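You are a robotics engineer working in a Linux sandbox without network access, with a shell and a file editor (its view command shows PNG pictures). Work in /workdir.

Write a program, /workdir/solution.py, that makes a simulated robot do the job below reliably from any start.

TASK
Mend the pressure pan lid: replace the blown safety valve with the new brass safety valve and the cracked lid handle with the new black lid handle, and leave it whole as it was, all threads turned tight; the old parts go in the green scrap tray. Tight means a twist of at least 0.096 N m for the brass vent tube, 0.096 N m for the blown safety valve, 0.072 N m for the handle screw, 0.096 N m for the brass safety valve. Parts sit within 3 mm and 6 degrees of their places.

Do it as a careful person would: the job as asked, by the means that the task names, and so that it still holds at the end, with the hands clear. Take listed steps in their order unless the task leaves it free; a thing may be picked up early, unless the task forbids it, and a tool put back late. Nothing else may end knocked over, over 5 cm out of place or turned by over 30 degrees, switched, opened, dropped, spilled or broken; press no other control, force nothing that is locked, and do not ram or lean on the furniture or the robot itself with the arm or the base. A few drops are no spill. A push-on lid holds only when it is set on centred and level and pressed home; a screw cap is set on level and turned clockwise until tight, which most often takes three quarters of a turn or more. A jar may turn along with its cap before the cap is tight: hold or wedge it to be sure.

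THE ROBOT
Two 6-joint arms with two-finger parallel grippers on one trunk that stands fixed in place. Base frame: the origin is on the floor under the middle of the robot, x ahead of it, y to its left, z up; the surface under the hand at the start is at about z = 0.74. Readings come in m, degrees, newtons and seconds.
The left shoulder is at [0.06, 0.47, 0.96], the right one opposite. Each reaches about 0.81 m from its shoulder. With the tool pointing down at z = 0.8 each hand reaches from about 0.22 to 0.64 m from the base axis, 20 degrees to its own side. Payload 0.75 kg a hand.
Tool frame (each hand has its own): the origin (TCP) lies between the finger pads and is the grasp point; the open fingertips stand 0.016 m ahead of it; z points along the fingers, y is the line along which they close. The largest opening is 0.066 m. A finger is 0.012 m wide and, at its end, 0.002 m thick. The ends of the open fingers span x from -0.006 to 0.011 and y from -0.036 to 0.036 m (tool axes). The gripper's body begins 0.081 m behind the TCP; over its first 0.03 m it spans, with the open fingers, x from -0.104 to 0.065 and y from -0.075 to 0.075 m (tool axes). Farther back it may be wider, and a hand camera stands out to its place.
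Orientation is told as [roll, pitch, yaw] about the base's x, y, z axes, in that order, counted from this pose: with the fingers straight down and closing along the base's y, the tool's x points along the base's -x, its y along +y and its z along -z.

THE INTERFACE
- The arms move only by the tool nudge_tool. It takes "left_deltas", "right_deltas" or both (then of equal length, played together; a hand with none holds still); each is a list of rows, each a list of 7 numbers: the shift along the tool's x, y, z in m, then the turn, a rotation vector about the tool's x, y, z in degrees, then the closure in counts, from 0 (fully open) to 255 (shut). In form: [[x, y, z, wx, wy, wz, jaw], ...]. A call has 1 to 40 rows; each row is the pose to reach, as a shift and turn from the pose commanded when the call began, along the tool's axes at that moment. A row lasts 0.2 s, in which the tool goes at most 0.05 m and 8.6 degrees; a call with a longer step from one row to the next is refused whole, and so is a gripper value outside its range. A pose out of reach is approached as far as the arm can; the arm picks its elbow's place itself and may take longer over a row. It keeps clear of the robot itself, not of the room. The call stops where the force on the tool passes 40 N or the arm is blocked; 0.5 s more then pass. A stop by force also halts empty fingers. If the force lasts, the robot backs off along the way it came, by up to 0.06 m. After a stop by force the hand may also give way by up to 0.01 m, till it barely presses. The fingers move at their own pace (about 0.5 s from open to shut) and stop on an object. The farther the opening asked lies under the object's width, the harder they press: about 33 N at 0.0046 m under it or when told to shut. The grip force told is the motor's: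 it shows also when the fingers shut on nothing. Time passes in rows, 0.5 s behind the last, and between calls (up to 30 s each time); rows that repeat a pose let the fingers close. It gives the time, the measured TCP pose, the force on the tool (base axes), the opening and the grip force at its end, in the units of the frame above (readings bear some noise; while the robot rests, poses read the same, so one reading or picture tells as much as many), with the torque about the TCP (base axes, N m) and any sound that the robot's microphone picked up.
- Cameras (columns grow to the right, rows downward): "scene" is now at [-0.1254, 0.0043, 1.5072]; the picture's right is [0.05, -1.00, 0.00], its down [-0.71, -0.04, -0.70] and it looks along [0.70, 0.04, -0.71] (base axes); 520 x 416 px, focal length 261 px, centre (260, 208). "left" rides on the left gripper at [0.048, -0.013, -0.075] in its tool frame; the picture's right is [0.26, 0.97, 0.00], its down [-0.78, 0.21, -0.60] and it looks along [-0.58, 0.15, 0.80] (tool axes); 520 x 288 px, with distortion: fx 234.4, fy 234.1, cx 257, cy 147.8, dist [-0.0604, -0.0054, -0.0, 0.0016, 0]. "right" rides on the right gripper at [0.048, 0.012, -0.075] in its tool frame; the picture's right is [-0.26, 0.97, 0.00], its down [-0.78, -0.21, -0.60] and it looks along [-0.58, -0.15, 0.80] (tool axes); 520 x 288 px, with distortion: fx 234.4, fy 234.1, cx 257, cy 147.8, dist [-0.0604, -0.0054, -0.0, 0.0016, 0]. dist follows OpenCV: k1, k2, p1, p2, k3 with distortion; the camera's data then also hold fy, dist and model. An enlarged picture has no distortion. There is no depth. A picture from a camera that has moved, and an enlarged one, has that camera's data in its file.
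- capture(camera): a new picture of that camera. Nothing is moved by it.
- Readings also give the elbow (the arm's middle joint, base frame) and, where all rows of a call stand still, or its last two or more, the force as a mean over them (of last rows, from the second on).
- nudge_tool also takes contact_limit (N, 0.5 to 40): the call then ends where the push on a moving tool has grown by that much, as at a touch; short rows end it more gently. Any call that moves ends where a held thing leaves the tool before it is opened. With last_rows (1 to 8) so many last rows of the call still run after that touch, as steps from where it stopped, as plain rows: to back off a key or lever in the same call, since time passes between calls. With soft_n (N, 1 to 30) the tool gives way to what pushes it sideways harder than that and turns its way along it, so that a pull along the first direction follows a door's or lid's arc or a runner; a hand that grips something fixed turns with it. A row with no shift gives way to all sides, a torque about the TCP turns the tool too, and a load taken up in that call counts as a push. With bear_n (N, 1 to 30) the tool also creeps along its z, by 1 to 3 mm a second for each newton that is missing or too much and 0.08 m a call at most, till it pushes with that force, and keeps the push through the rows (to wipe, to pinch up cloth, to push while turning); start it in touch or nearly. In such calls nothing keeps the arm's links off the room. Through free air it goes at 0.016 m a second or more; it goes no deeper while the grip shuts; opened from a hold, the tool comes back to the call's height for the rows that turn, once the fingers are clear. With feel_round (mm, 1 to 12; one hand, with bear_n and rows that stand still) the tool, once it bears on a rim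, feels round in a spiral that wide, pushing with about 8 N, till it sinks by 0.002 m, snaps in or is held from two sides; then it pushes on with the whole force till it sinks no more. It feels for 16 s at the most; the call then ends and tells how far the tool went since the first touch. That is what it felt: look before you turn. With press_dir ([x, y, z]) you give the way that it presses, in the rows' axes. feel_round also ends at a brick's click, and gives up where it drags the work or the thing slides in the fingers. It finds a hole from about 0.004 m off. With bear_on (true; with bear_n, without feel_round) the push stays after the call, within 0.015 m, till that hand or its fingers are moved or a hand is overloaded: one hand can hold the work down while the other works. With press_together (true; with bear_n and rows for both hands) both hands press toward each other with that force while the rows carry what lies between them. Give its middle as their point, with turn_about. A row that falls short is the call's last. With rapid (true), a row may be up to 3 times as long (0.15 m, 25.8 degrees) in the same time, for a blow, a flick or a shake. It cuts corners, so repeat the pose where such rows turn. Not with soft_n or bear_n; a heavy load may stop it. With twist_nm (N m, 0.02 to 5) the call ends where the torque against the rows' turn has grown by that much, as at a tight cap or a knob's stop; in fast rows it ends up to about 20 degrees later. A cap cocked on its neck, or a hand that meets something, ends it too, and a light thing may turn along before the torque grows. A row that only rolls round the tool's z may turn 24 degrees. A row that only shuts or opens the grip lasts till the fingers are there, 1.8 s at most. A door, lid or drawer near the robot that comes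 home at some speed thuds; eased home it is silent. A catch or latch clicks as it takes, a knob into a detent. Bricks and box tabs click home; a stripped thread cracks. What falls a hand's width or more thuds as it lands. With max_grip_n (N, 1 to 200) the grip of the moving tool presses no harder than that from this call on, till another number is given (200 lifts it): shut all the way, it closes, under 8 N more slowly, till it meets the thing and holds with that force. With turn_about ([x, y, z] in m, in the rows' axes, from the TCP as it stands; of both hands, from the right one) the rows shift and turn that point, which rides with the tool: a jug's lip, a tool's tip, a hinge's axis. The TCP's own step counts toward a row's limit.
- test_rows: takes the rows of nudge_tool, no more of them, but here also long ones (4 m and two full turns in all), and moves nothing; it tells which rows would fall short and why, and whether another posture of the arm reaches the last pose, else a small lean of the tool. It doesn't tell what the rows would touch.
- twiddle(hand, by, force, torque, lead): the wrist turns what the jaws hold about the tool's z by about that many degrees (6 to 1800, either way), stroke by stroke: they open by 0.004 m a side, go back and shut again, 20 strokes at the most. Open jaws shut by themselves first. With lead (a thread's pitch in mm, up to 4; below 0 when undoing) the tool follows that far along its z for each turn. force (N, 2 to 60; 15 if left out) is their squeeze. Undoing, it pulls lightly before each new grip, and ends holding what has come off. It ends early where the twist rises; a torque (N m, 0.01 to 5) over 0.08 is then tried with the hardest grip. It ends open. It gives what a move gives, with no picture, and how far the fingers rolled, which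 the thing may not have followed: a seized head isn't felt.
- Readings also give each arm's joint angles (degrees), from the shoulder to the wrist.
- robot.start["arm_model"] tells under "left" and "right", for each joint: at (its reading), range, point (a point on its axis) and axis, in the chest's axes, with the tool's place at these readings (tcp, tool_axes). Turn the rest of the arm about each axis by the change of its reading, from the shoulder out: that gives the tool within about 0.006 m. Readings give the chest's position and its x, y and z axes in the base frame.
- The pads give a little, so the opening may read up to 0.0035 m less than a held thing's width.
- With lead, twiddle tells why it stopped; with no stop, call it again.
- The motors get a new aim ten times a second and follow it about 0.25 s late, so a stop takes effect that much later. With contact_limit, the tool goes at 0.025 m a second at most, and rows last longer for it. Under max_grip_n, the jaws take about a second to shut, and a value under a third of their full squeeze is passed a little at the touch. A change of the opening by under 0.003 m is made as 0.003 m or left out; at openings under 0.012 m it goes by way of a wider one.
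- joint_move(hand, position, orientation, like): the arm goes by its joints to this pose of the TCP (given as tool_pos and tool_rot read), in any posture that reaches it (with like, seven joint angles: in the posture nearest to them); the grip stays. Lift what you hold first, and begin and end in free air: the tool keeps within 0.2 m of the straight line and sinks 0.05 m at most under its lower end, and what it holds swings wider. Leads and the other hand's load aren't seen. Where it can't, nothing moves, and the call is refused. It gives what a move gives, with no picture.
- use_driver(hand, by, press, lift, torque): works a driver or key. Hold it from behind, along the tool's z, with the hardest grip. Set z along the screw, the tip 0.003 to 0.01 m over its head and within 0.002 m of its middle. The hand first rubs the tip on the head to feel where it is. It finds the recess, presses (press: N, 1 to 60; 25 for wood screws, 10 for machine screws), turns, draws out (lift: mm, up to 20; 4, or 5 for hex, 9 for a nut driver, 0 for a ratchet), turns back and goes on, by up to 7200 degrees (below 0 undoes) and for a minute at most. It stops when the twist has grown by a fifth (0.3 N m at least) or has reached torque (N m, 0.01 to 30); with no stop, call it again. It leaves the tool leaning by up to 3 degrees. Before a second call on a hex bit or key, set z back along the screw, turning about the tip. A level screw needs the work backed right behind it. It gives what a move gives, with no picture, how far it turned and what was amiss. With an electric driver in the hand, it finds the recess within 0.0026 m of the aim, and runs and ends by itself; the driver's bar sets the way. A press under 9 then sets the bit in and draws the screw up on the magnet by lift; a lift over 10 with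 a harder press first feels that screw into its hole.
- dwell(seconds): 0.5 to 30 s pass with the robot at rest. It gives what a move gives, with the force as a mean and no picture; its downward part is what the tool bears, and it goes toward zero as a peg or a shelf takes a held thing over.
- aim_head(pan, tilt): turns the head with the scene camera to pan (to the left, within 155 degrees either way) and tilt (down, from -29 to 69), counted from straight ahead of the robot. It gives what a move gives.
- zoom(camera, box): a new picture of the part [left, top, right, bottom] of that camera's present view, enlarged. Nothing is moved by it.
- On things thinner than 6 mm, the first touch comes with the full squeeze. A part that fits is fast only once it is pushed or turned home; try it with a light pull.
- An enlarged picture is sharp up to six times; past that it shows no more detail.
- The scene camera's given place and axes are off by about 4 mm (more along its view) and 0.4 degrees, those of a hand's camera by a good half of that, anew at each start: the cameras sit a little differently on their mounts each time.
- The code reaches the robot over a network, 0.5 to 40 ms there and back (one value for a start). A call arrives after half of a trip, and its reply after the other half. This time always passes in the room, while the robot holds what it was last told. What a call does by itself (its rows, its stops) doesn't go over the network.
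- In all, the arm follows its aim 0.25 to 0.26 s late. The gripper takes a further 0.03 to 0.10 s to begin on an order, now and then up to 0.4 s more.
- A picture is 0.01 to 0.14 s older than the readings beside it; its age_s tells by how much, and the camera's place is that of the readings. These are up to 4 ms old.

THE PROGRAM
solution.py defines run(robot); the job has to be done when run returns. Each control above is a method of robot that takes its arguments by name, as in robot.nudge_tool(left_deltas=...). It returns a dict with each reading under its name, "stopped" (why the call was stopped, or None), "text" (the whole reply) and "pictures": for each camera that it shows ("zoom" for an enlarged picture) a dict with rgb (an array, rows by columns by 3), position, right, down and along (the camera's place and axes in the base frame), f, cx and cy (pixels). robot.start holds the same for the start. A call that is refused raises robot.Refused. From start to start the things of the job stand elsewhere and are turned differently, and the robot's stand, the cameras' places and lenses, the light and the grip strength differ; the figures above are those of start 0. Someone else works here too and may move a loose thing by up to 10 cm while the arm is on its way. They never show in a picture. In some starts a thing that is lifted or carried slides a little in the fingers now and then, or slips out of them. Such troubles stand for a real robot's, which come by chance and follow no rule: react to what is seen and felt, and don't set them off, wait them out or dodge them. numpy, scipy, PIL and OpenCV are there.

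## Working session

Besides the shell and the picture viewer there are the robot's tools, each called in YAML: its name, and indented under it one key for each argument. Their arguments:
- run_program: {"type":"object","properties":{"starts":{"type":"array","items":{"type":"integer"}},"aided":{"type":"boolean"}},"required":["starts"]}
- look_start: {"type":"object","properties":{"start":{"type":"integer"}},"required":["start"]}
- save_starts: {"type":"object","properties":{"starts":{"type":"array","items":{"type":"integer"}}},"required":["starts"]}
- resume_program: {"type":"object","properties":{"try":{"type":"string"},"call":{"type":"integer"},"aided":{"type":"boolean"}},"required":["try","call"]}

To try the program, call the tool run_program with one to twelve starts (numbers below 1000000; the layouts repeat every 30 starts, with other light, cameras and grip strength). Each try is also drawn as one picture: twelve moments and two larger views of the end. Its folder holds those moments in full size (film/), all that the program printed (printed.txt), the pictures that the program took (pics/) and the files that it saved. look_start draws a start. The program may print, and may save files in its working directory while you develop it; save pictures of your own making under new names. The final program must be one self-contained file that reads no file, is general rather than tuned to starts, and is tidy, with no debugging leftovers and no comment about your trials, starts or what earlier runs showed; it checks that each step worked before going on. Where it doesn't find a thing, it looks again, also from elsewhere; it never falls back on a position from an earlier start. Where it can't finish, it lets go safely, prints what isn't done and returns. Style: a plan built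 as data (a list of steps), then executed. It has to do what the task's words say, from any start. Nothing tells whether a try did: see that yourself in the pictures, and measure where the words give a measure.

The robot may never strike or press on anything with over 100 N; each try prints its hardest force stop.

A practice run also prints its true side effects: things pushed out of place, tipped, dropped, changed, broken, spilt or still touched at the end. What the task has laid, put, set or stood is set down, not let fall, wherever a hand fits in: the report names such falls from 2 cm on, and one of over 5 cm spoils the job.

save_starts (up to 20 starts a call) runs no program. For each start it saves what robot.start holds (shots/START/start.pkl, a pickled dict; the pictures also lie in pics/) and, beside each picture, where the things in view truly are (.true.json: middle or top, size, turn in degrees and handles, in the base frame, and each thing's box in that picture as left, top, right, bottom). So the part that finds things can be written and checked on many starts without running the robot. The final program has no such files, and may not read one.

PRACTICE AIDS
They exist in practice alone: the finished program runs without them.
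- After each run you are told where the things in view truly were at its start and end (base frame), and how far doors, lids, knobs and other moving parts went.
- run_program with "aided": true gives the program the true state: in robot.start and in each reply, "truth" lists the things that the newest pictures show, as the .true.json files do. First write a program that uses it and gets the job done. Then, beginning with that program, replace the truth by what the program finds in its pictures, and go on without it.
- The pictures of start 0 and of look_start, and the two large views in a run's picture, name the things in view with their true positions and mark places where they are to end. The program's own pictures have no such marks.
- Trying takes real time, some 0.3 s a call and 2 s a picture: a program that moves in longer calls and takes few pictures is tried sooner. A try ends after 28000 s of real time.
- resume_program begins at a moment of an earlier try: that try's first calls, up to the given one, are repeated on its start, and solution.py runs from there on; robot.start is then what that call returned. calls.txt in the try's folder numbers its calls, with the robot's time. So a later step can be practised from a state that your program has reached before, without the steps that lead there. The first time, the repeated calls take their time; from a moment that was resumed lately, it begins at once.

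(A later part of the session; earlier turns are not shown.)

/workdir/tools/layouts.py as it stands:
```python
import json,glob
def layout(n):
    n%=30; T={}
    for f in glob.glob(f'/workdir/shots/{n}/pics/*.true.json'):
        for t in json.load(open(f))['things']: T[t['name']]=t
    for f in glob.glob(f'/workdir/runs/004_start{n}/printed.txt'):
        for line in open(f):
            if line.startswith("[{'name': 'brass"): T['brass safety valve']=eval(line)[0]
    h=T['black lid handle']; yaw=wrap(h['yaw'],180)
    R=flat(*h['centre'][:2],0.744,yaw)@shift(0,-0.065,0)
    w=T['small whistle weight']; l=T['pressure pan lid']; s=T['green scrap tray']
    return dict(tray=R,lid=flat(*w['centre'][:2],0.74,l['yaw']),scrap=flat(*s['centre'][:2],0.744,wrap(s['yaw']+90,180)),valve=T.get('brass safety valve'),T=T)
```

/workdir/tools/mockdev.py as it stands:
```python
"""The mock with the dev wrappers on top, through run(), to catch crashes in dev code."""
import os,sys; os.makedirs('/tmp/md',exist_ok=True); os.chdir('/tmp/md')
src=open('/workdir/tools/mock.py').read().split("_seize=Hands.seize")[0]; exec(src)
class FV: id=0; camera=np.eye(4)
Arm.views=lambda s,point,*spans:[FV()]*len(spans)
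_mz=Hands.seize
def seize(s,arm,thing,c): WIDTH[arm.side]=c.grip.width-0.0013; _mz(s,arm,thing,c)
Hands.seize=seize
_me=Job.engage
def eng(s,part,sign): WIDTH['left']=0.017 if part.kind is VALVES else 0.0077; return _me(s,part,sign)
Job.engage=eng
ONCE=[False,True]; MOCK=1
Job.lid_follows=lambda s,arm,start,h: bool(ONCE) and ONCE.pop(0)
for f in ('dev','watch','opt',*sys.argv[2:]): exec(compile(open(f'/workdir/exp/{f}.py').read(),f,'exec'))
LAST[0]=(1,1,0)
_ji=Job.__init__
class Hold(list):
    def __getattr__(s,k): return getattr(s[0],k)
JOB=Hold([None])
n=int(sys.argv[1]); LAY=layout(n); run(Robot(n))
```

```bash
cd /workdir; cat tools/mock.py | head -80; echo ------; cat exp/dev.py
```

```text
"""Kinematic mock: runs the plan with perception stubbed out. usage: mock.py layouts..."""
import glob,pickle,time,sys
for f in sorted(glob.glob('/workdir/src/*.py')): exec(compile(open(f).read(),f,'exec'))
exec(open('/workdir/tools/layouts.py').read())
np.set_printoptions(precision=2,suppress=True,linewidth=200)
class Robot:
    class Refused(Exception): pass
    def __init__(s,n):
        s.start=pickle.load(open(f'/workdir/shots/{n}/start.pkl','rb')); s.now={k:v for k,v in s.start.items() if k!='pictures'}; s.t=0; s.calls=0; s.pics=0
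    tests=0
    def test_rows(s,**k):
        side='left' if 'left_deltas' in k else 'right'; a=getattr(JOB,side); r=np.array(k[side+'_deltas'])[-1]; s.tests+=1
        T=a.chain.forward(a.aim)@pose(r[:3],turn(r[3:6]))
        x=carry(T,MM*np.array([(-55,71,-220),(-55,-71,-220),(78,0,-131),(18,84,-10),(18,-84,-10)]))[:,0].min()
        return {'text':'row 4 (x' if x<0.16 else 'ok'}
    def nudge_tool(s,**k):
        side='left' if 'left_deltas' in k else 'right'; a=getattr(JOB,side); rows=np.array(k[side+'_deltas'])
        assert 1<=len(rows)<=40,len(rows)
        prev=np.eye(4); base=a.chain.forward(a.aim); q=a.aim
        for r in rows:
            T=pose(r[:3],turn(r[3:6])); d,ang=gap(prev,T); w=turn_of(prev[:3,:3].T@T[:3,:3]); prev=T
            if d>0.05 or (ang>8.6 and not(ang<=24 and np.linalg.norm(w[:2])<0.05 and d<1e-4)): raise RuntimeError(('step too long',d,ang,w))
            c=a.chain.solve(base@T,q); q=c
            j=a.joints if 'j' not in dir() else j
            j=np.clip(j,c-LEAD_UP,c+LEAD_DOWN)
        T=a.chain.forward(j); s.t+=0.2*len(rows)+0.5; s.calls+=1
        s.now[side+'_tool_pos']=T[:3,3]; s.now[side+'_tool_rot']=Rotation.from_matrix(T[:3,:3]@DOWNWARD).as_euler('xyz',degrees=True)
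        s.now[side+'_joint angles']=np.insert(j,2,0)
        lead=(c-j)[:3]; wr=a.chain.walk(j)[1][4]
        s.now[side+'_wrist_force']=np.linalg.lstsq(-np.degrees(a.chain.slopes(j,wr)[:3,:3]).T,lead/SOFTNESS[:3]/(1 if a.touching else 2),rcond=None)[0]
        jaw=rows[-1][6]; s.now[side+'_opening']=np.interp(-jaw,[-255,-210,-200,-150,-80,0],[0,11.8,14,26.9,45.1,66.1])*MM
        if jaw==255: s.now[side+'_opening']=WIDTH[side]
        s.now['stopped']='twist' if 'twist_nm' in k else None
        return dict(s.now)
WIDTH={}
def views(s,point,*spans): JOB.link.robot.pics+=len(spans); return [None]*len(spans)
Arm.views=views; Arm.calibrate=lambda s:None
def sight(s,arm,views,base,point,without=None): arm.learnt_at=arm.joints; base.viewer=arm; return True
def refit(s,arm,views,thing,slacks): thing.viewer=arm; thing.seen=True; return True
Bench.sight=sight; Bench.refit=refit
Job.lid_follows=lambda *a:False
SIGN=[1]
def face_of(*a): return None
def sameness(a,b): return 0.9 if SIGN[0]>0 else 0.2
_mw=Job.wrench
def wr(s,part,sign,needed): SIGN[0]=sign; return _mw(s,part,sign,needed)
Job.wrench=wr
def locate(s,b):
    s.park(s.left); s.park(s.right)
    l=LAY[{'lid':'lid','repair tray':'tray','scrap tray':'scrap'}[b.name]].copy(); l[2,3]=0.74; b.seat=l
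def map_table(s):
    x=s.tray.place[0,3]; s.edges=np.array([[-1,0,x-0.23],[0,1,-s.tray.place[1,3]-0.22],[1,0,-x-0.2]])
def search(s,t):
    v=LAY['valve'] or dict(centre=(0.45,0.57,0.749),yaw=0,tilt=0)
    R=turn((0,0,v['yaw']))@turn((v['tilt'],0,0)); t.seat=pose(np.array(v['centre'])-R@(0,0,0.0025)+(0,0,0.0005),R); t.lost=False
Job.locate=locate; Job.map_table=map_table; Job.search=search
_seize=Hands.seize
def lean(T): return round(angle_between(T[:3,2],-UP))
def seize(s,arm,thing,c):
    WIDTH[arm.side]=c.grip.width-0.0013; T=thing.place@c.grip.tool
    if V: print('   take',arm.side,thing.name,'cost %.1f'%c.cost,'lean',lean(T),'open',round(c.opening*1e3),'tip',carry(c.grip.tool,TIP)*1e3,'q',arm.posture(T).round())
    _seize(s,arm,thing,c)
Hands.seize=seize
_put=Hands.put
def put(s,arm,thing,spot,c):
    T=spot.place(c.seat)@inv(thing.seat)
    if V: print('   put',arm.side,thing.name,spot.holder and spot.holder.name,c.seat[:3,3]*1e3,round(yaw_of(c.seat)),'cost %.1f'%c.cost,'lean',lean(T),'open',round(c.opening*1e3),'q',arm.posture(T).round())
    else: print(' ',thing.name.split()[0]+thing.name.split()[-1][0],'%.0f/%d'%(c.cost,lean(T)),end='')
    _put(s,arm,thing,spot,c)
Hands.put=put
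_eng=Job.engage
def eng(s,part,sign): WIDTH['left']=0.017 if part.kind is VALVES else 0.0077; return _eng(s,part,sign)
Job.engage=eng
V='-v' in sys.argv
for n in [int(a) for a in sys.argv[1:] if a[0]!='-']:
    LAY=layout(n); r=Robot(n); JOB=Job(r); t0=time.time(); print(n,end=' ')
    for st in PLAN:
        t=time.time(); L=JOB.lid.seat
        left=execute(JOB,[st])
        if st.skill is Job.pull_in: print('drag',((JOB.lid.seat-L)[:2,3]*1e3).round(),round(yaw_of(JOB.lid.seat)-yaw_of(L)),end=' ')
------

# ======== dev only
import pickle,time as _time,traceback,base64,builtins
np.set_printoptions(precision=1,suppress=True,linewidth=200)
CALLS=[]; PICS={}; LOOKS=[]; STATES={}; TRUTH={}; BASE=[0]; JOB=[None]; T0=_time.time(); LOG=open('log.txt','w')
def N(): return BASE[0]+len(CALLS)
def P(*a): builtins.print('#%d'%N(),*a,file=LOG); LOG.flush()
def print(*a): builtins.print(*a); P('>>>',*a)
def tw(a,b,about=(0,0,0)): return twist_of(inv(a)@b,np.array(about,float))*[1e3,1e3,1e3,1,1,1]
def note(truth):
    for t in truth or []:
        if 'centre' in t and not(t['name']=='pressure pan lid' and t['centre'][2]>0.84):
            TRUTH.setdefault(t['name'],{})
    for name in {t['name'] for t in truth or [] if 'centre' in t}:
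        TRUTH[name]=(N(),[t for t in truth if t['name']==name and 'centre' in t])
TRUE_NAME={'lid':'pressure pan lid','repair tray':'repair tray','scrap tray':'green scrap tray','cracked handle':'cracked lid handle','guard':'steel hand guard','inner screw':'handle screw','outer screw':'handle screw','blown valve':'blown safety valve','new valve':'brass safety valve','new handle':'black lid handle','screwdriver':'cross screwdriver'}
def true_of(thing):
    n,ts=TRUTH.get(TRUE_NAME[thing.name]) or (0,[])
    if not ts or N()-n>4: return ''
    pts=carry(thing.place,np.vstack([p.points for p in thing.kind.model])); mid=(pts.min(0)+pts.max(0))/2
    t=min(ts,key=lambda t:np.linalg.norm(np.array(t['centre'])-mid))
    return 'TRUE %s y%d t%d'%(' '.join('%d'%round(x*1e3) for x in t['centre']),t['yaw'],t['tilt'])
_call=Link.call
def _spy(s,control,**k):
    if _time.time()-T0>DEADLINE[0]: raise Halt()
    try: r=_call(s,control,**k)
    except s.robot.Refused as e: P('REFUSED',control,e); raise
    CALLS.append(dict(control=control,args=k,reply={a:v for a,v in r.items() if a not in('pictures','text')}))
    note(r.get('truth'))
    if r.get('stopped'): P('STOPPED',r['stopped'])
    extra=[l for l in r.get('text','').split('\n') if any(w in l for w in('sound','heard','microph'))]
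    if extra: P('SOUND',extra)
    for c,p in r.get('pictures',{}).items():
        if control in('capture','zoom'):
            p['id']=N(); PICS[N()]=dict(p,rgb=cv2.imencode('.jpg',np.asarray(p['rgb']),[cv2.IMWRITE_JPEG_QUALITY,96,cv2.IMWRITE_JPEG_SAMPLING_FACTOR,cv2.IMWRITE_JPEG_SAMPLING_FACTOR_444])[1].tobytes(),cam=k['camera'])
    return r
Link.call=_spy
_vi=View.__init__
def _v(s,picture,camera=None): _vi(s,picture,camera); s.id=picture.get('id')
View.__init__=_v
def ref(x): return None if x is None else getattr(x,'side',None) or x.name
ARMF=('offsets','doubt','learnt_at','mount','jaw','aim','touching','calibrated','shunned')
def state(job):
    return pickle.dumps(dict(call=N(),now={k:v for k,v in job.link.now.items() if k not in('pictures','text','truth','arm_model')},
        arms=[{n:getattr(a,n) for n in ARMF} for a in job.arms],
        things={n:{k:(ref(v) if k in('holder','viewer') else [(ref(h),x) for h,x in v] if k=='hints' else v) for k,v in t.__dict__.items() if k not in('kind','post')} for n,t in job.things.items()},
        job={k:v for k,v in job.__dict__.items() if isinstance(v,(np.ndarray,float,int,str,tuple)) and k not in('arms','bases')}))
def restore(job,blob,now=False):
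    S=pickle.loads(blob); by=lambda n: None if n is None else job.things.get(n) or getattr(job,n)
    if now: job.link.now=S['now']
    for a,d in zip(job.arms,S['arms']): a.__dict__.update(d); a.read()
    for n,d in S['things'].items(): job.things[n].__dict__.update({k:(by(v) if k in('holder','viewer') else [(by(h),x) for h,x in v] if k=='hints' else v) for k,v in d.items()})
    job.__dict__.update(S['job']); return S
def begin_of(robot):
    st={k:v for k,v in robot.start.items() if k not in('pictures','text')}
    st['pictures']={c:dict(p,rgb=np.zeros_like(np.asarray(p['rgb']))[...,:1].astype(bool).astype(np.uint8)) for c,p in robot.start['pictures'].items()}
    for p in st['pictures'].values(): p['shape']=p.pop('rgb').shape[:2]
    return st
def with_pictures(st):
    return dict(st,pictures={c:dict(p,rgb=np.zeros((*p['shape'],3),np.uint8)) for c,p in st['pictures'].items()})
BEGIN={}
def dump():
    pickle.dump(dict(calls=CALLS,base=BASE[0],looks=LOOKS,states=STATES,begin=BEGIN),open('calls.pkl','wb')); pickle.dump(PICS,open('pics.pkl','wb'))
LAST=[None]
_fa=find_any
def find_any(*a):
    out=_fa(*a); LAST[0]=(out[0].score,out[0].count,out[1]); return out
_sight=Bench.sight
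def _s(s,arm,views,base,point,without=None):
    LOOKS.append(dict(n=N(),f='sight',state=state(s),arm=arm.side,views=[(v.id,v.camera) for v in views],thing=base.name,point=point,without=ref(without)))
    old=inv(arm.place)@base.place; about=carry(inv(base.place),point); t=_time.time()
    ok=_sight(s,arm,views,base,point,without); LOOKS[-1].update(after=state(s),score=LAST[0][0])
    P('  sight',arm.side[0],base.name,'%.2f n%d w%d'%LAST[0],tw(old,inv(arm.place)@base.place,about),'offs',arm.offsets,'at %d %d y%.1f'%(*(base.place[:2,3]*1e3).round(),yaw_of(base.place)),true_of(base),'%.1fs'%(_time.time()-t)); return ok
Bench.sight=_s
_refit=Bench.refit
def _r(s,arm,views,thing,slacks):
    LOOKS.append(dict(n=N(),f='refit',state=state(s),arm=arm.side,views=[(v.id,v.camera) for v in views],thing=thing.name,slacks=slacks))
    old=thing.place; ok=_refit(s,arm,views,thing,slacks); LOOKS[-1].update(after=state(s),score=LAST[0][0])
    fr=arm.place if thing.holder is arm else thing.holder.place if thing.holder else np.eye(4)
    P('  refit',arm.side[0],thing.name,'%.2f n%d w%d'%LAST[0],'moved',twist_of(inv(fr)@thing.place@inv(old)@fr,carry(inv(fr)@old,thing.kind.focus))*[1e3,1e3,1e3,1,1,1],'on',ref(thing.holder),thing.seat[:3,3]*1e3,'y%d t%d'%(yaw_of(thing.seat),angle_between(thing.place[:3,2],UP)),true_of(thing)); return ok
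Bench.refit=_r
def logged(cls,name,fmt):
    f=getattr(cls,name)
    def g(s,*a,**k):
        n=N(); out=f(s,*a,**k); P(*fmt(s,out,N()-n,*a,**k)); return out
    setattr(cls,name,g)
logged(Arm,'settle',lambda s,o,n,goal,point=TIP,**k:('    settle',n,s.miss(goal,point)*[1e3,1e3,1e3,1,1,1]))
logged(Arm,'line_up',lambda s,o,n,goal,point=TIP,**k:('    line_up',n,s.miss(goal,point)*[1e3,1e3,1e3,1,1,1]))
logged(Arm,'plumb',lambda s,o,n,level,point=TIP:('    plumb off %.1f'%((s.height(point)-level)*1e3),'F',s.force))
logged(Arm,'sink',lambda s,o,n,level,point=TIP,*a,**k:('    sink',n,'left %.1f'%(o*1e3),'xyz',carry(s.place,point)*1e3,'F',s.force))
logged(Arm,'grip',lambda s,o,n,opening:('    grip',s.side[0],opening,'%.1f'%(o*1e3),s.link.now[s.side+'_grip_force']))
logged(Arm,'bear',lambda s,o,n,newtons=0:('    bear',newtons,'xyz',carry(s.place,TIP)*1e3,'F',s.force))
logged(Arm,'roll',lambda s,o,n,degrees,pace=23.5,**k:('    roll %.1f'%degrees,k,'q %.1f'%s.joints[5],'T %.3f'%s.torque,'op %.1f'%(s.opening*1e3)))
logged(Arm,'strokes',lambda s,o,n,starts,end:('    strokes',len(starts),'%.0f'%starts[0],end,'xyz',carry(s.place,TIP)*1e3,'F',s.force,'op %.1f T %.2f'%(s.opening*1e3,s.torque),'real',round(_time.time()-T0)))
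logged(Arm,'calibrate',lambda s,o,n:('calibrated',s.side,s.mount[:3,3]*1e3))
logged(Bench,'travel',lambda s,o,n,arm,goal,opening=None:('   travel',arm.side[0],n,'to',carry(goal,TIP)*1e3,'miss',arm.miss(goal,TIP)*[1e3,1e3,1e3,1,1,1]))
logged(Job,'wrench',lambda s,o,n,part,sign,needed:('  WRENCHED',part.name,sign,'calls',n,'wound %d'%part.wound,true_of(part)))
_tb=sameness
def sameness(a,b):
    o=_tb(a,b); P('  sameness %.2f'%o); return o
logged(Job,'trim',lambda s,o,n,arm,thing:('  trimmed',n,tw(s.lid.place,thing.place,thing.kind.foot)))
logged(Job,'set_down',lambda s,o,n,arm,thing:('  SET DOWN',thing.name,n,ref(thing.holder),thing.lost))
logged(Job,'straighten',lambda s,o,n,arm,thing:('  STRAIGHTENED',thing.name,n,'%.1f'%(s.misfit(thing)*1e3)))
logged(Job,'mount',lambda s,o,n,thing:('  mounted',thing.name,n,'%.1f'%(s.misfit(thing)*1e3)))
Arm.torque=property(lambda s:float(-s.reading("torque")@s.told[:3,2]))
FINDS=[]; _find=find
def find(*a,**k):
    o=_find(*a,**k); FINDS.append(o); del FINDS[:-4]; return o
logged(Job,'lid_follows',lambda s,o,n,arm,start,h:('  follows',o,'up',(carry(arm.place,TIP)-start)*1e3,['%.2f %s'%(f.score,((carry(f.place@inv(s.lid.place),start)-start)*1e3).round()) for f in FINDS[-2:]],true_of(s.lid),'F',arm.force))
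logged(Job,'askew',lambda s,o,n,plate:('  askew',plate.name,o,tw(np.eye(4),plate.seat,plate.kind.middle),true_of(plate),true_of(s.lid)))
logged(Job,'engage',lambda s,o,n,part,sign:('  engage',n,'rise %.1f wound %d'%(part.rise*1e3,part.wound),'tip',carry(inv(s.lid.place)@s.left.place,TIP)*1e3-part.seat[:3,3]*[1e3,1e3,0]))
FITS=[]; _fit=fit
def fit(*a,**k):
    o=_fit(*a,**k); FITS.append(o.score); return o
def lean(T): return round(angle_between(T[:3,2],-UP))
_seize=Hands.seize
def _sz(s,arm,thing,c):
    T=thing.place@c.grip.tool; P(' TAKE',arm.side,thing.name,'cost %.1f'%c.cost,'lean',lean(T),'open',round(c.opening*1e3),'tip',carry(c.grip.tool,TIP)*1e3,'q',arm.posture(T).round()); _seize(s,arm,thing,c)
Hands.seize=_sz
_put=Hands.put
def _pt(s,arm,thing,spot,c):
    T=spot.place(c.seat)@inv(thing.seat); P(' PUT',arm.side,thing.name,ref(spot.holder),c.seat[:3,3]*1e3,round(yaw_of(c.seat)),'cost %.1f'%c.cost,'lean',lean(T),'open',round(c.opening*1e3),'q',arm.posture(T).round()); _put(s,arm,thing,spot,c)
Hands.put=_pt
class Halt(BaseException): pass
STOP_AT=[None]; MAX_SETBACKS=[99]; DEADLINE=[1e9]
def guarded(f):
    def g(job):
        try: f(job)
        except (Trouble,job.link.robot.Refused): dump(); raise
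        except Exception as e: STATES['t%d'%N()]=state(job); P('BUG',traceback.format_exc()); raise Trouble('BUG '+repr(e))
    return g
Job.recover=guarded(Job.recover)
def traced(i,step):
    def skill(job,*a):
        if i==STOP_AT[0] or _time.time()-T0>DEADLINE[0]: raise Halt()
        STATES.setdefault(i,state(job)); P('STEP',i,step.text,'t',job.link.now['t'],'real',round(_time.time()-T0))
        try: step.skill(job,*a)
        except Trouble:
            STATES['t%d'%N()]=state(job); MAX_SETBACKS[0]-=1; dump()
            if MAX_SETBACKS[0]<0: P(traceback.format_exc(limit=-3)); raise Halt()
            raise
        except (Halt,job.link.robot.Refused): raise
        except Exception as e:
            STATES['t%d'%N()]=state(job); MAX_SETBACKS[0]-=2; P('BUG',traceback.format_exc()); raise Trouble('BUG '+repr(e))
    return step._replace(skill=skill)
SAVED=None; FIRST=[0]
def run(robot):
    if SAVED: 
        robot.start.update({k:v for k,v in with_pictures(SAVED['begin']).items() if k in('arm_model','chest position','chest axes','pictures')})
    BEGIN.update(SAVED['begin'] if SAVED else begin_of(robot)); note(robot.start.get('truth'))
    job=JOB[0]=Job(robot)
    if SAVED: BASE[0]=restore(job,SAVED['state'])['call']
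    try:
        extra(job)
        left=execute(job,[traced(i,s) for i,s in enumerate(PLAN)][FIRST[0]:])
        leave(job)
        print('left:',[s.text for s in left][:1],'real',round(_time.time()-T0))
    except Halt: print('halted; real',round(_time.time()-T0))
    except Exception: P(traceback.format_exc()); print('CRASH',traceback.format_exc()[-200:])
    finally: STATES['end']=state(job); dump()
def extra(job): pass
```

```bash
cd /workdir; cat src/65_find.py; sed -n 1,110p src/50_things.py
```

```text
# ---------------------------------------------------------------- finding things

Trial = namedtuple("Trial", "score place tilt")
NOTHING = Trial(0.0, None, None)
HEAD_POSES = ((10, 52), (32, 47), (-18, 56))
FLAT_ON_TABLE = doubts((10 * MM, 10 * MM, 5 * MM), (0.3, 0.3, 4))


def likeness(view, thing, place, others=()):
    """How much what a picture shows at a place is like a part: by its colour, and by those of its edges
    that aren't edges of the other things."""
    outline, body = Outline(view, thing.kind.model, place, others), carry(place, thing.kind.body)
    shown = view.inside(view.project(body), 1) & ~hidden(view.eye, body, [other[:2] for other in others], 0.0)
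    if len(outline.points) < 8 or not shown.any():
        return 0.0
    colour = tinted(view.read(view.smooth, view.project(body[None, shown])), thing.tint).mean()
    (pixels, along, _), weights = outline.in_picture(place), outline.weights.copy()
    covers = [*others[:1], *((model, where, -0.5 * MM) for model, where, _ in others[1:])]
    for model, where, margin in others[1:]:
        theirs, tangents, _ = Outline(view, model, where, covers, spacing=2.0, most=2000).in_picture(where)
        near = np.linalg.norm(pixels[:, None] - theirs, axis=2) < 1.5 + 1.2 * margin * view.scale(body[0])
        weights[(near & (np.abs(along @ tangents.T) > 0.9)).any(1)] = 0.0
    ways = np.eye(4)[np.round(np.arctan2(along[:, 1], along[:, 0]) * 4 / np.pi).astype(int) % 4]
    whole = outline.weights @ ways + 1e-9
    edges = np.average((outline.evidence(place) * weights) @ ways / np.maximum(weights @ ways, 0.7 * whole),
                       weights=np.minimum(whole, 0.12 * whole.sum()))
    return edges * min(colour / 0.45, 1.0) * min(shown.mean() / 0.42, 1.0)


def gone(view, thing, others):
    """Whether a picture shows neither the edges nor the colour of a part where it should lie."""
    outline, body = Outline(view, thing.kind.model, thing.place, others), thing.kind.points * (1, 0.6, 1)
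    body = carry(thing.place, body)
    shown = view.inside(view.project(body), 1) & ~hidden(view.eye, body, [other[:2] for other in others], 0.0)
    return (len(outline.points) >= 12 and shown.sum() >= 3 and outline.evidence(thing.place).mean() < 0.42
            and tinted(view.read(view.smooth, view.project(body[None, shown])), thing.tint).mean() < 0.5)


class Finder(Bench):
    """Finds the trays and the lid with the head camera, and loose parts with any camera."""

    def overview(self, pan, tilt):
        for arm in self.arms:
            self.park(arm)
        self.link.call("aim_head", pan=pan, tilt=tilt)
        return View(self.link.picture("scene"))

    def locate(self, base):
        """Find a tray or the lid: roughly in the whole picture, then in enlarged ones."""
        about, fits = np.array([0.0, 0.0, 0.02]), []
        base.lost = True
        for head in HEAD_POSES:
            wide, model = self.overview(*head), self.whole(base)[1]
            top, guesses = wide.from_above(np.array([0.48, 0.12, TABLE]) + about, 0.75, 3 * MM), []
            for y in (-0.22, 0.12, 0.46):
                trials = [flat(0.48, y, TABLE, yaw) for yaw in range(0, 180 if base is self.scrap else 360, 5)]
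                guesses += seek(top, model, trials, 0.2, about, grain=6 * MM, keep=2, level=True)
            others = [other for other in self.known(base) if other in self.bases]
            for _, place in sorted(guesses, key=lambda guess: -guess[0]):
                if all(gap(place, other.place)[0] > 0.1 for other in others):
                    view = View(self.link.enlarged("scene", wide, carry(place, base.kind.middle), 0.36))
                    fits.append(find([view], model, place, FLAT_ON_TABLE, about, []))
                    if fits[-1].score > 0.65:
                        break
            best = max(fits, key=score_of, default=Fit(None))
            if best.score > (FAIR if head == HEAD_POSES[-1] else GOOD):
                base.seat, base.lost, base.viewer = flat(*best.place[:2, 3], TABLE, yaw_of(best.place)), False, None
                return
        raise Trouble(f"the {base.name} is nowhere to be seen")

    def map_table(self):
        """Find the table's near and left edge: the first long straight ones beyond the things. Behind them and
        to their right, only a little more room is counted on."""
        view = self.overview(*HEAD_POSES[0])
        corners = np.vstack([carry(base.place, base.kind.points) for base in self.bases]) * (1, 1, 0) + TABLE * UP
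        low, high = corners.min(0), corners.max(0)
        edges = [(1, 0, -high[0] - 0.03), (0, -1, low[1] - 0.1)]
        for bearing, corner, span in ((180, low, low[1] - high[1]),
                                      (90, (low[0], high[1], TABLE), low[0] - high[0] - 0.25)):
            normals = np.array([turn((0, 0, bearing + angle))[:, 0] for angle in np.arange(-5, 5.1, 0.5)])
            starts = corner + np.arange(-0.03, 0.25, 0.003)[:, None] * turn((0, 0, bearing))[:, 0]
            lines = (np.cross(UP, normals)[:, None] * np.linspace(0, span, 50)[:, None]).reshape(-1, 3)
            colour = view.read(view.smooth, view.project(starts[:, None] + lines))
            tone = tone_of(colour).reshape(len(starts), len(normals), -1, 3)
            contrast = np.quantile(np.abs(tone[2:] - tone[:-2]).mean(3), 0.15, axis=2)
            first = np.append(np.flatnonzero(contrast.max(1) > 0.08), 12)[0]
            step, angle = np.unravel_index(contrast[:first + 4].argmax(), contrast.shape)
            edges.append((*normals[angle, :2], -normals[angle] @ starts[step + 1]))
        self.edges = np.array(edges)

    def coloured(self, view, thing):
        """Where a picture shows a part's colour on the table, but for the other things of that colour."""
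        mask = tinted(view.smooth, thing.tint)
        ground = view.at_height(np.argwhere(mask)[:, ::-1], TABLE)
        others = [(other.kind.model, other.place) for other in self.known(thing) if other.tint is thing.tint]
        mask[mask.copy()] = (self.brink(ground) > -0.01) & ~hidden(view.eye, ground, others, 2 * MM)
        return mask

    def guesses(self, view, thing, postures, middle, half):
        """Where round a point of the table a picture shows something like a part, as scores and points."""
        kind = thing.kind
        grain = np.clip(kind.size / 24, MM, 5 * MM)
        top = view.from_above(middle + 0.01 * UP, half + kind.size, grain / 1.02)
        trials = [pose(middle + 2 * MM * UP) @ place for place in kind.turned(postures)]
        guesses, mask = [], self.coloured(top, thing)
        for score, place in seek(top, kind.model, trials, half, kind.middle, grain=grain, keep=12, level=True,
                                 apart=min(kind.size / 2, 0.04), patch=(kind.body, mask)):
            point = self.landing(view.eye, carry(place, kind.middle))
            place = pose(point - carry(place, kind.middle)) @ place
            seen = fit([view], kind.model, place, doubts(3 * MM, 12), kind.middle, start=2 * grain)
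            guesses.append((score + (seen.score + likeness(view, thing, seen.place)) / 2, point))
        return guesses

    def landing(self, eye, point):
        """Where on a line of sight a thing lies that would have its middle at `point` on the bare table."""
        ray, height = (eye - point) / (eye - point)[2], point[2] - TABLE - 2 * MM
        feet = point - height * UP + ray * np.arange(0.056, -MM, -2 * MM)[:, None]
        inside = np.min([solid.depth(feet) for solid in self.solids()], axis=0) < 0
        return feet[np.append(inside[1:], True).argmax()] + height * UP

    def perches(self, point, reach):
        """Points over a point of the bare table, one for each height that a thing may lie at near it."""
        spots = point + reach * np.array(list(product((-1, -0.5, 0, 0.5, 1), (-1, -0.5, 0, 0.5, 1), [0])))
        rises, found = np.array([self.landing(spot + UP, spot)[2] - point[2] for spot in spots]), []
        while len(rises) > 3:
            alike = max(np.abs(rises - rises[:, None]) < 9 * MM, key=sum)
            found += [point + np.median(rises[alike]) * UP] if alike.sum() > 2 else []
            rises = rises[~alike]
        return found

    def scans(self, thing, last):
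        """Batches of guesses from the head camera and the hand cameras: first round a place, then everywhere."""
        kind = thing.kind
        half, postures = (0.1, [kind.rests, kind.leans]) if kind.thread else (0.1 + kind.size / 4, [kind.rests])
        grid = [last * (1, 1, 0) + (2 * half * x, 2 * half * y, TABLE) for x, y in product(range(-2, 3), range(-5, 6))]
        grid = sorted((p for p in grid if self.brink(p[None])[0] > -0.8 * half), key=lambda p: np.linalg.norm(p - last))
        near = [p for p in grid if np.linalg.norm(p - last) < 3.1 * half]
        for head, tiles, swept in zip(HEAD_POSES, (near, grid), (near, grid[len(near):])):
            wide = self.overview(*head)
            views = [View(self.link.enlarged("scene", wide, tile, 2.2 * half + kind.size)) for tile in tiles]
            for some in postures:
                yield [guess for view, tile in zip(views, tiles)
                       for guess in self.guesses(view, thing, some, tile, half)]
            for tile in swept:
                arm = self.nearest_arm(tile)
                tool = self.vantage(arm, tile - 0.06 * unit((tile - arm.chain.points[0]) * (1, 1, 0)), 0.2)
                if arm.strain(tool) < np.inf:
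                    self.travel(arm, tool, 0.066)
                    yield self.guesses(arm.views(tile, 2.4 * half)[0], thing, sum(postures, []), tile, half)

    def candidates(self, thing):
        """Points to look at closely for a part: the best guesses of each scan, and ever farther round where it was."""
        last, pitch = self.tray.focus if thing.seat is None else thing.focus, 0.04 + thing.kind.size / 6
        steps = sorted(product(range(-3, 4), repeat=2), key=np.linalg.norm) if thing.seat is not None else []
        first = last * (1, 1, 0) + (TABLE + min(4 * MM + thing.kind.size / 8, 0.018)) * UP
        tiles = (perch for x, y in steps for perch in self.perches(first + pitch * (x * X + y * Y), pitch / 2))
        pool, tried, pull = [], [], 2 if steps else 0.6

        def fresh(point):
            return (self.brink(point[None])[0] > -0.01 - thing.kind.size / 8 and not self.twin_at(thing, point)
                    and all(np.linalg.norm(point - other) > 0.015 for other in tried))

        for count, guesses in enumerate(self.scans(thing, last)):
            pool = sorted(pool + guesses, key=lambda guess: pull * np.linalg.norm(guess[1] - last) - guess[0])
            likely = (point for score, point in pool if score > max(1.02 - 0.1 * count, 0.75))
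            for point in chain(islice(filter(fresh, likely), 2), islice(filter(fresh, tiles), 10)):
                tried.append(point)
                yield point

    def identify(self, thing, point):
        """Look from two sides whether a part lies near a point, and how. Resting is likelier than leaning."""
        arm, kind = self.nearest_arm(point), thing.kind
        grain, trials = np.clip(kind.size / 40, 0.5 * MM, 3 * MM), None
        if arm.learnt_at is None:
            self.visit(arm, min(self.bases, key=lambda base: arm.distance(base.focus)))
        top = max([point[2]] + [perch[2] for perch in self.perches(point * (1, 1, 0) + (TABLE + 0.01) * UP, 0.04)])
        for side in (0, 70):
            height = max(0.06 + kind.size / 3, top + 0.05 - point[2])
            tool = min((self.vantage(arm, point, height, turned) for turned in (side, -side)), key=arm.strain)
            if arm.strain(tool) == np.inf:
                return NOTHING
            self.travel(arm, tool, 0.06)
            if self.under(point):
                self.sight(arm, arm.views(point, 0.2), self.under(point), point)
            views, others = arm.views(point, kind.size + (0.025 if trials else 0.055)), self.hiders(arm, point, thing)
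            solids = self.solids(thing, self.things["screwdriver"])

            def trial(method, place, tilt, slack):
                doubt = doubts(slack, (tilt, tilt, 8), place[:3, :3].T)
                seen = method(views, kind.model, place, doubt, kind.middle, others)
                return Trial(seen.score, seen.place, tilt)

            def weighed(one):
                floats = abs(clearance(solids, carry(one.place, kind.points), 0.03))
                score = np.sqrt(one.score * likeness(views[0], thing, one.place, others)) + 0.05 * (one.tilt < 5)
                return one._replace(score=score - max(floats - 6 * MM, 0.0) / 0.04 - thing.discredit(one.place))

            if trials:
                pairs = [(old, weighed(trial(find, old.place, old.tilt, 3 * MM))) for old in trials if old.score > FAIR]
                trials = [new._replace(score=0.4 * old.score + 0.6 * new.score) for old, new in pairs]
            else:
                trials, patch = [], (kind.body, self.coloured(views[0], thing))
                for postures, tilt in ((kind.rests, 2.5), (kind.leans, 9.0)):
                    fits = []
                    for posture in postures:
                        fan = [pose(point - carry(place, kind.middle)) @ place for place in kind.turned([posture])]
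                        peaks = seek(views[0], kind.model, fan, 0.024 + kind.size / 10, kind.middle, others, grain,
                                     level=True, patch=patch)
                        fits += [trial(fit, place, tilt, 6 * MM) for _, place in peaks]
                    trials += sorted((weighed(one) for one in fits if one.score > FAIR), key=score_of)[-3:]
            best = max(trials, key=score_of, default=NOTHING)
            if best.score < 0.5 or self.twin_at(thing, carry(best.place, kind.middle)):
                return NOTHING
            point = carry(best.place, kind.middle)
        return best

    def under(self, point):
        """The tray or lid that a point lies over, or None."""
        for base in self.known():
            local = carry(inv(base.place), point)
            if base in self.bases and base.kind.model[0].depth(np.array([[*local[:2], 5 * MM]]))[0] < 0:
                return base
        return None

    def twin_at(self, thing, point):
        """Whether another part of the same kind is known to lie at a point."""
        return any(other.kind is thing.kind and np.linalg.norm(carry(other.place, thing.kind.middle) - point) < 0.01
                   for other in self.known(thing))

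    def is_at(self, thing, holder, seat):
        """Go and see whether a part is at a seat."""
        thing.holder, thing.seat, thing.lost = holder, seat, False
        arm = self.nearest_arm(thing.focus)
        try:
            views = self.visit(arm, thing)
        except Lost:
            if thing.lost:
                return False
            thing.lost = True
            raise
        others = self.hiders(arm, thing.focus, thing)
        needed = 0.45 + thing.discredit(thing.place)
        thing.lost = max(likeness(view, thing, thing.place, others) for view in views) < needed
        return not thing.lost

    def search(self, thing):
        """Find a part: first at the seats where it was or was to go, then anywhere. The longer it takes,
        the poorer a likeness will do."""
        last = thing.holder, thing.seat
        near = [(holder, seat) for holder, seat in thing.hints
                if np.linalg.norm(carry(Spot(holder, []).place(seat) - thing.place, thing.kind.middle)[:2]) < 0.06]
        for holder, seat in near:
            if self.is_at(thing, holder, seat):
                return
        (thing.holder, thing.seat), thing.lost, thing.hints, best = last, True, [], NOTHING
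        for count, point in enumerate(self.candidates(thing)):
            best = max(best, self.identify(thing, point), key=score_of)
            if best.score > max(0.71 - 0.004 * count, 0.56):
                thing.put(self.under(carry(best.place, thing.kind.middle)), best.place)
                thing.lost, thing.seen, thing.viewer = False, True, None
                return
        raise Trouble(f"the {thing.name} is nowhere to be seen")


# ---------------------------------------------------------------- what is known of the things

Grip = namedtuple("Grip", "tool width cost")
Thread = namedtuple("Thread", "pitch length period width opening leeway press twist")
Post = namedtuple("Post", "seat tool half rest")


def grips(pinches, pads):
    """All ways to hold a thing, each as the tool's pose in the thing's frame. A pinch is a point, the line
    to close along, the width there and a cost; a pad is where that point lies on the fingers, and a cost."""
    for point, line, width, cost in pinches:
        for y in (unit(line), -unit(line)):
            for angle in np.arange(0, 360, 7.5):
                x = turn(y * angle) @ unit(np.cross(y, UP + (1e-6, 0, 0)))
                rot = np.array([x, y, np.cross(x, y)]).T
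                for across, deep, extra in pads:
                    tool = pose(np.array(point) * MM - rot @ (TIP + (across * MM, 0, -deep * MM)), rot)
                    yield Grip(tool, width * MM, cost + extra)


def round_about(point, angles, width, cost=0.0):
    return [(point, turn((0, 0, angle))[:, 0], width, cost) for angle in angles]


class Kind:
    """One sort of thing: where to look at it (`focus`, in pictures so high), the point that goes first into
    its seat (`foot`), how to hold it, which of its sides can lie down, and at what `slants` to the first of these
    it may be let go as well."""

    def __init__(self, model, focus, spans, foot=(0, 0, 0), pinches=(), pads=(), downs=(), thread=None, slants=()):
        self.model, self.spans, self.thread = model, spans, thread
        self.focus, self.foot = np.array(focus) * MM, np.array(foot) * MM
        self.grips = list(grips(pinches, pads))
        self.spins = range(0, 360, thread.period or 30) if thread else [0]
        corners = np.vstack([part.points for part in model])
        self.size = np.ptp(corners, axis=0).max()
        self.points = samples(model, self.size / 16)
        self.body = np.vstack([part.middle + 0.6 * (samples([part], self.size / 5) - part.middle)
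                               for part in model if part.blocks])
        faces, self.middle = ConvexHull(corners).equations[:, :3], (corners.min(0) + corners.max(0)) / 2

        def lying(tilt):
            return shift(*-carry(tilt, self.middle)[:2], -carry(tilt, corners)[:, 2].min()) @ tilt

        self.rests = [lying(pose(rot=align(faces[(faces @ unit(down)).argmax()], -UP))) for down in downs]
        self.slants = [lying(pose(rot=turn(slant)) @ self.rests[0]) for slant in slants]
        if thread:
            self.leans = [lying(pose(rot=turn(tilt * Y)) @ spin(angle)) for tilt in (0, 22, 45, 65, 90, 115, 135, 158)
                          for angle in range(0, thread.period or 1, 30)]
        else:
            tilts = [0 * X, 22 * X, -22 * X] + [side * Y * min(22, 2 / self.size) for side in (-1, 1)]
            self.leans = [lying(pose(rot=turn(tilt)) @ rest) for rest in self.rests for tilt in tilts]

    def nearest_rest(self, place):
        return max(self.rests, key=lambda rest: rest[2, :3] @ place[2, :3])

    def settled(self, place):
        """How a part that is let go on the table comes to lie: it rocks onto the nearest side that can lie down."""
        ups = np.array([(rest @ spin(angle))[2, :3] for rest in self.rests for angle in self.spins]) @ place[:3, :3].T
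        pivot = carry(place, self.points[(self.points @ place[2, :3]).argmin()])
        rocked = pose(pivot, align(ups[ups[:, 2].argmax()], UP)) @ pose(-pivot) @ place
        return shift(0, 0, TABLE - carry(rocked, self.points)[:, 2].min()) @ rocked

    def turned(self, postures):
        """Postures in all the headings, some degrees apart, in which they look different."""
        def period(posture):
            return self.thread.period or 1 if self.thread and abs(posture[2, 2]) > 0.99 else 360
        step = 15 if self.size < 0.1 else 5
        return [spin(heading) @ posture for posture in postures for heading in range(0, period(posture), step)]


SCREWS = Kind(SCREW, (0, 0, -4), (0.10, 0.036), (0, 0, -18),
              round_about((0, 0, 1.5), range(0, 180, 30), 9.0) + round_about((0, 0, -13), range(0, 180, 30), 5.0, 12.0)
              + [((0, 0, -7), UP, 22, 14.0)],
              [(2.8, 4, 0), (5, 3.5, 0.8), (2.8, 2.2, 0.8), (5, 2, 1.4)], [(1, 0, -0.1), UP],
              Thread(0.8 * MM, 4.8 * MM, None, 9 * MM, 0.013, 1.2 * MM, 6, 0.13), [45 * Y])
VALVES = Kind(VALVE, (0, 0, 3), (0.10, 0.04), (0, 0, -7),
              round_about((0, 0, 5.5), (30, 90, 150), 17.9) + round_about((0, 0, 5.5), (0, 60, 120), 20.7, 2.0)
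              + [((0, 0, 2.5), UP, 19, 12.0)],
              [(2, 6, 0), (4, 4, 0.4), (5, 2.5, 1.0)], [-UP, (0.866, 0.5, 0), UP],
              Thread(1.3 * MM, 4.0 * MM, 60, 18 * MM, 0.028, 1.6 * MM, 14, 0.2), [110 * X])
GUARDS = Kind(GUARD, (105, 0, 54), (0.11, 0.055), (98, 0, 50),
              [((122, 0, 63), Y, 33.6, 0), ((100, 0, 51), Y, 26, 3), ((88, 0, 51), UP, 2, 3), ((122, 0, 64), X, 2, 3)],
              [(2.5, 6, 0), (4, 3, 1)], [-UP, X, (-0.09, 1, 0), (-0.09, -1, 0), (-0.41, 0, 0.91)],
              slants=[40 * Y, 120 * Y, 40 * X, -40 * X])
HEEL = np.array([240.5, 0, 8])
HANDLES = Kind(HANDLE, (112, 0, 48), (0.2, 0.075), (98, 0, 36),
               [((x, 0, z), line, width, cost) for x, z, cost in ((112, 44, 0), (140, 41, 0.3), (175, 41, 0.5))
                for line, width in ((Y, 30), (UP, 16))] + [(HEEL, X, 15.3, 3)],
               [(3, 5.5, 0), (4, 3, 1)], [(-0.2, 0, -1), Y, -Y, (0.05, 0, 1)],
               slants=[angle * X for angle in (-14, 14, -103, 103)])
LIDS = Kind(LID, (85, 0, 45), (0.2, 0.06), pinches=[((95, 0, 40), Y, 30, 0)], pads=[(3, 10, 0), (3, 3, 1)])
TRAYS = Kind(TRAY, (-50, 0, 19), (0.2, 0.06))
SCRAPS = Kind(SCRAP, (0, 0, 15), (0.3,))
DRIVERS = Kind(DRIVER, (-50, 0, 15), (0.2,))


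STEEL = (-0.5, 0.5), (-0.1, 0.3), (28, 256)
BRASS = (0.4, 1.6), (0.15, 0.7), (25, 256)
SOOTY = (-0.3, 0.6), (-0.1, 0.35), (0, 80)
BLACK = (-0.6, 0.35), (-0.1, 0.3), (0, 80)
FADED = (-0.2, 0.5), (-0.1, 0.25), (25, 140)


def work_pose(x, z, lean=0.0):
    return shift(x * MM, 0, z * MM) @ pose(rot=turn((0, -lean, 0)) @ DOWNWARD) @ shift(0, 0, -TIP[2])
```

```bash
cd /workdir; grep -n "^gone\|Job.lid_follows=lambda \*a" tools/mock.py; sed -i 's/^Job.lid_follows=lambda \*a:False/Job.lid_follows=lambda *a:False; gone=lambda *a:False/' tools/mock.py; (time timeout 200 python3 tools/mockdev.py 5) 2>&1 | tail -8; grep 'BUG\|>>>' /tmp/md/log.txt
```

```text
41:Job.lid_follows=lambda *a:False
Setback in 'stand the inner screw in the rack': the inner screw is not free yet
left: [] real 58

real	0m59.278s
user	1m0.640s
sys	0m0.433s
#144 >>> Setback in 'stand the inner screw in the rack': the inner screw is not free yet
#732 >>> left: [] real 58
```

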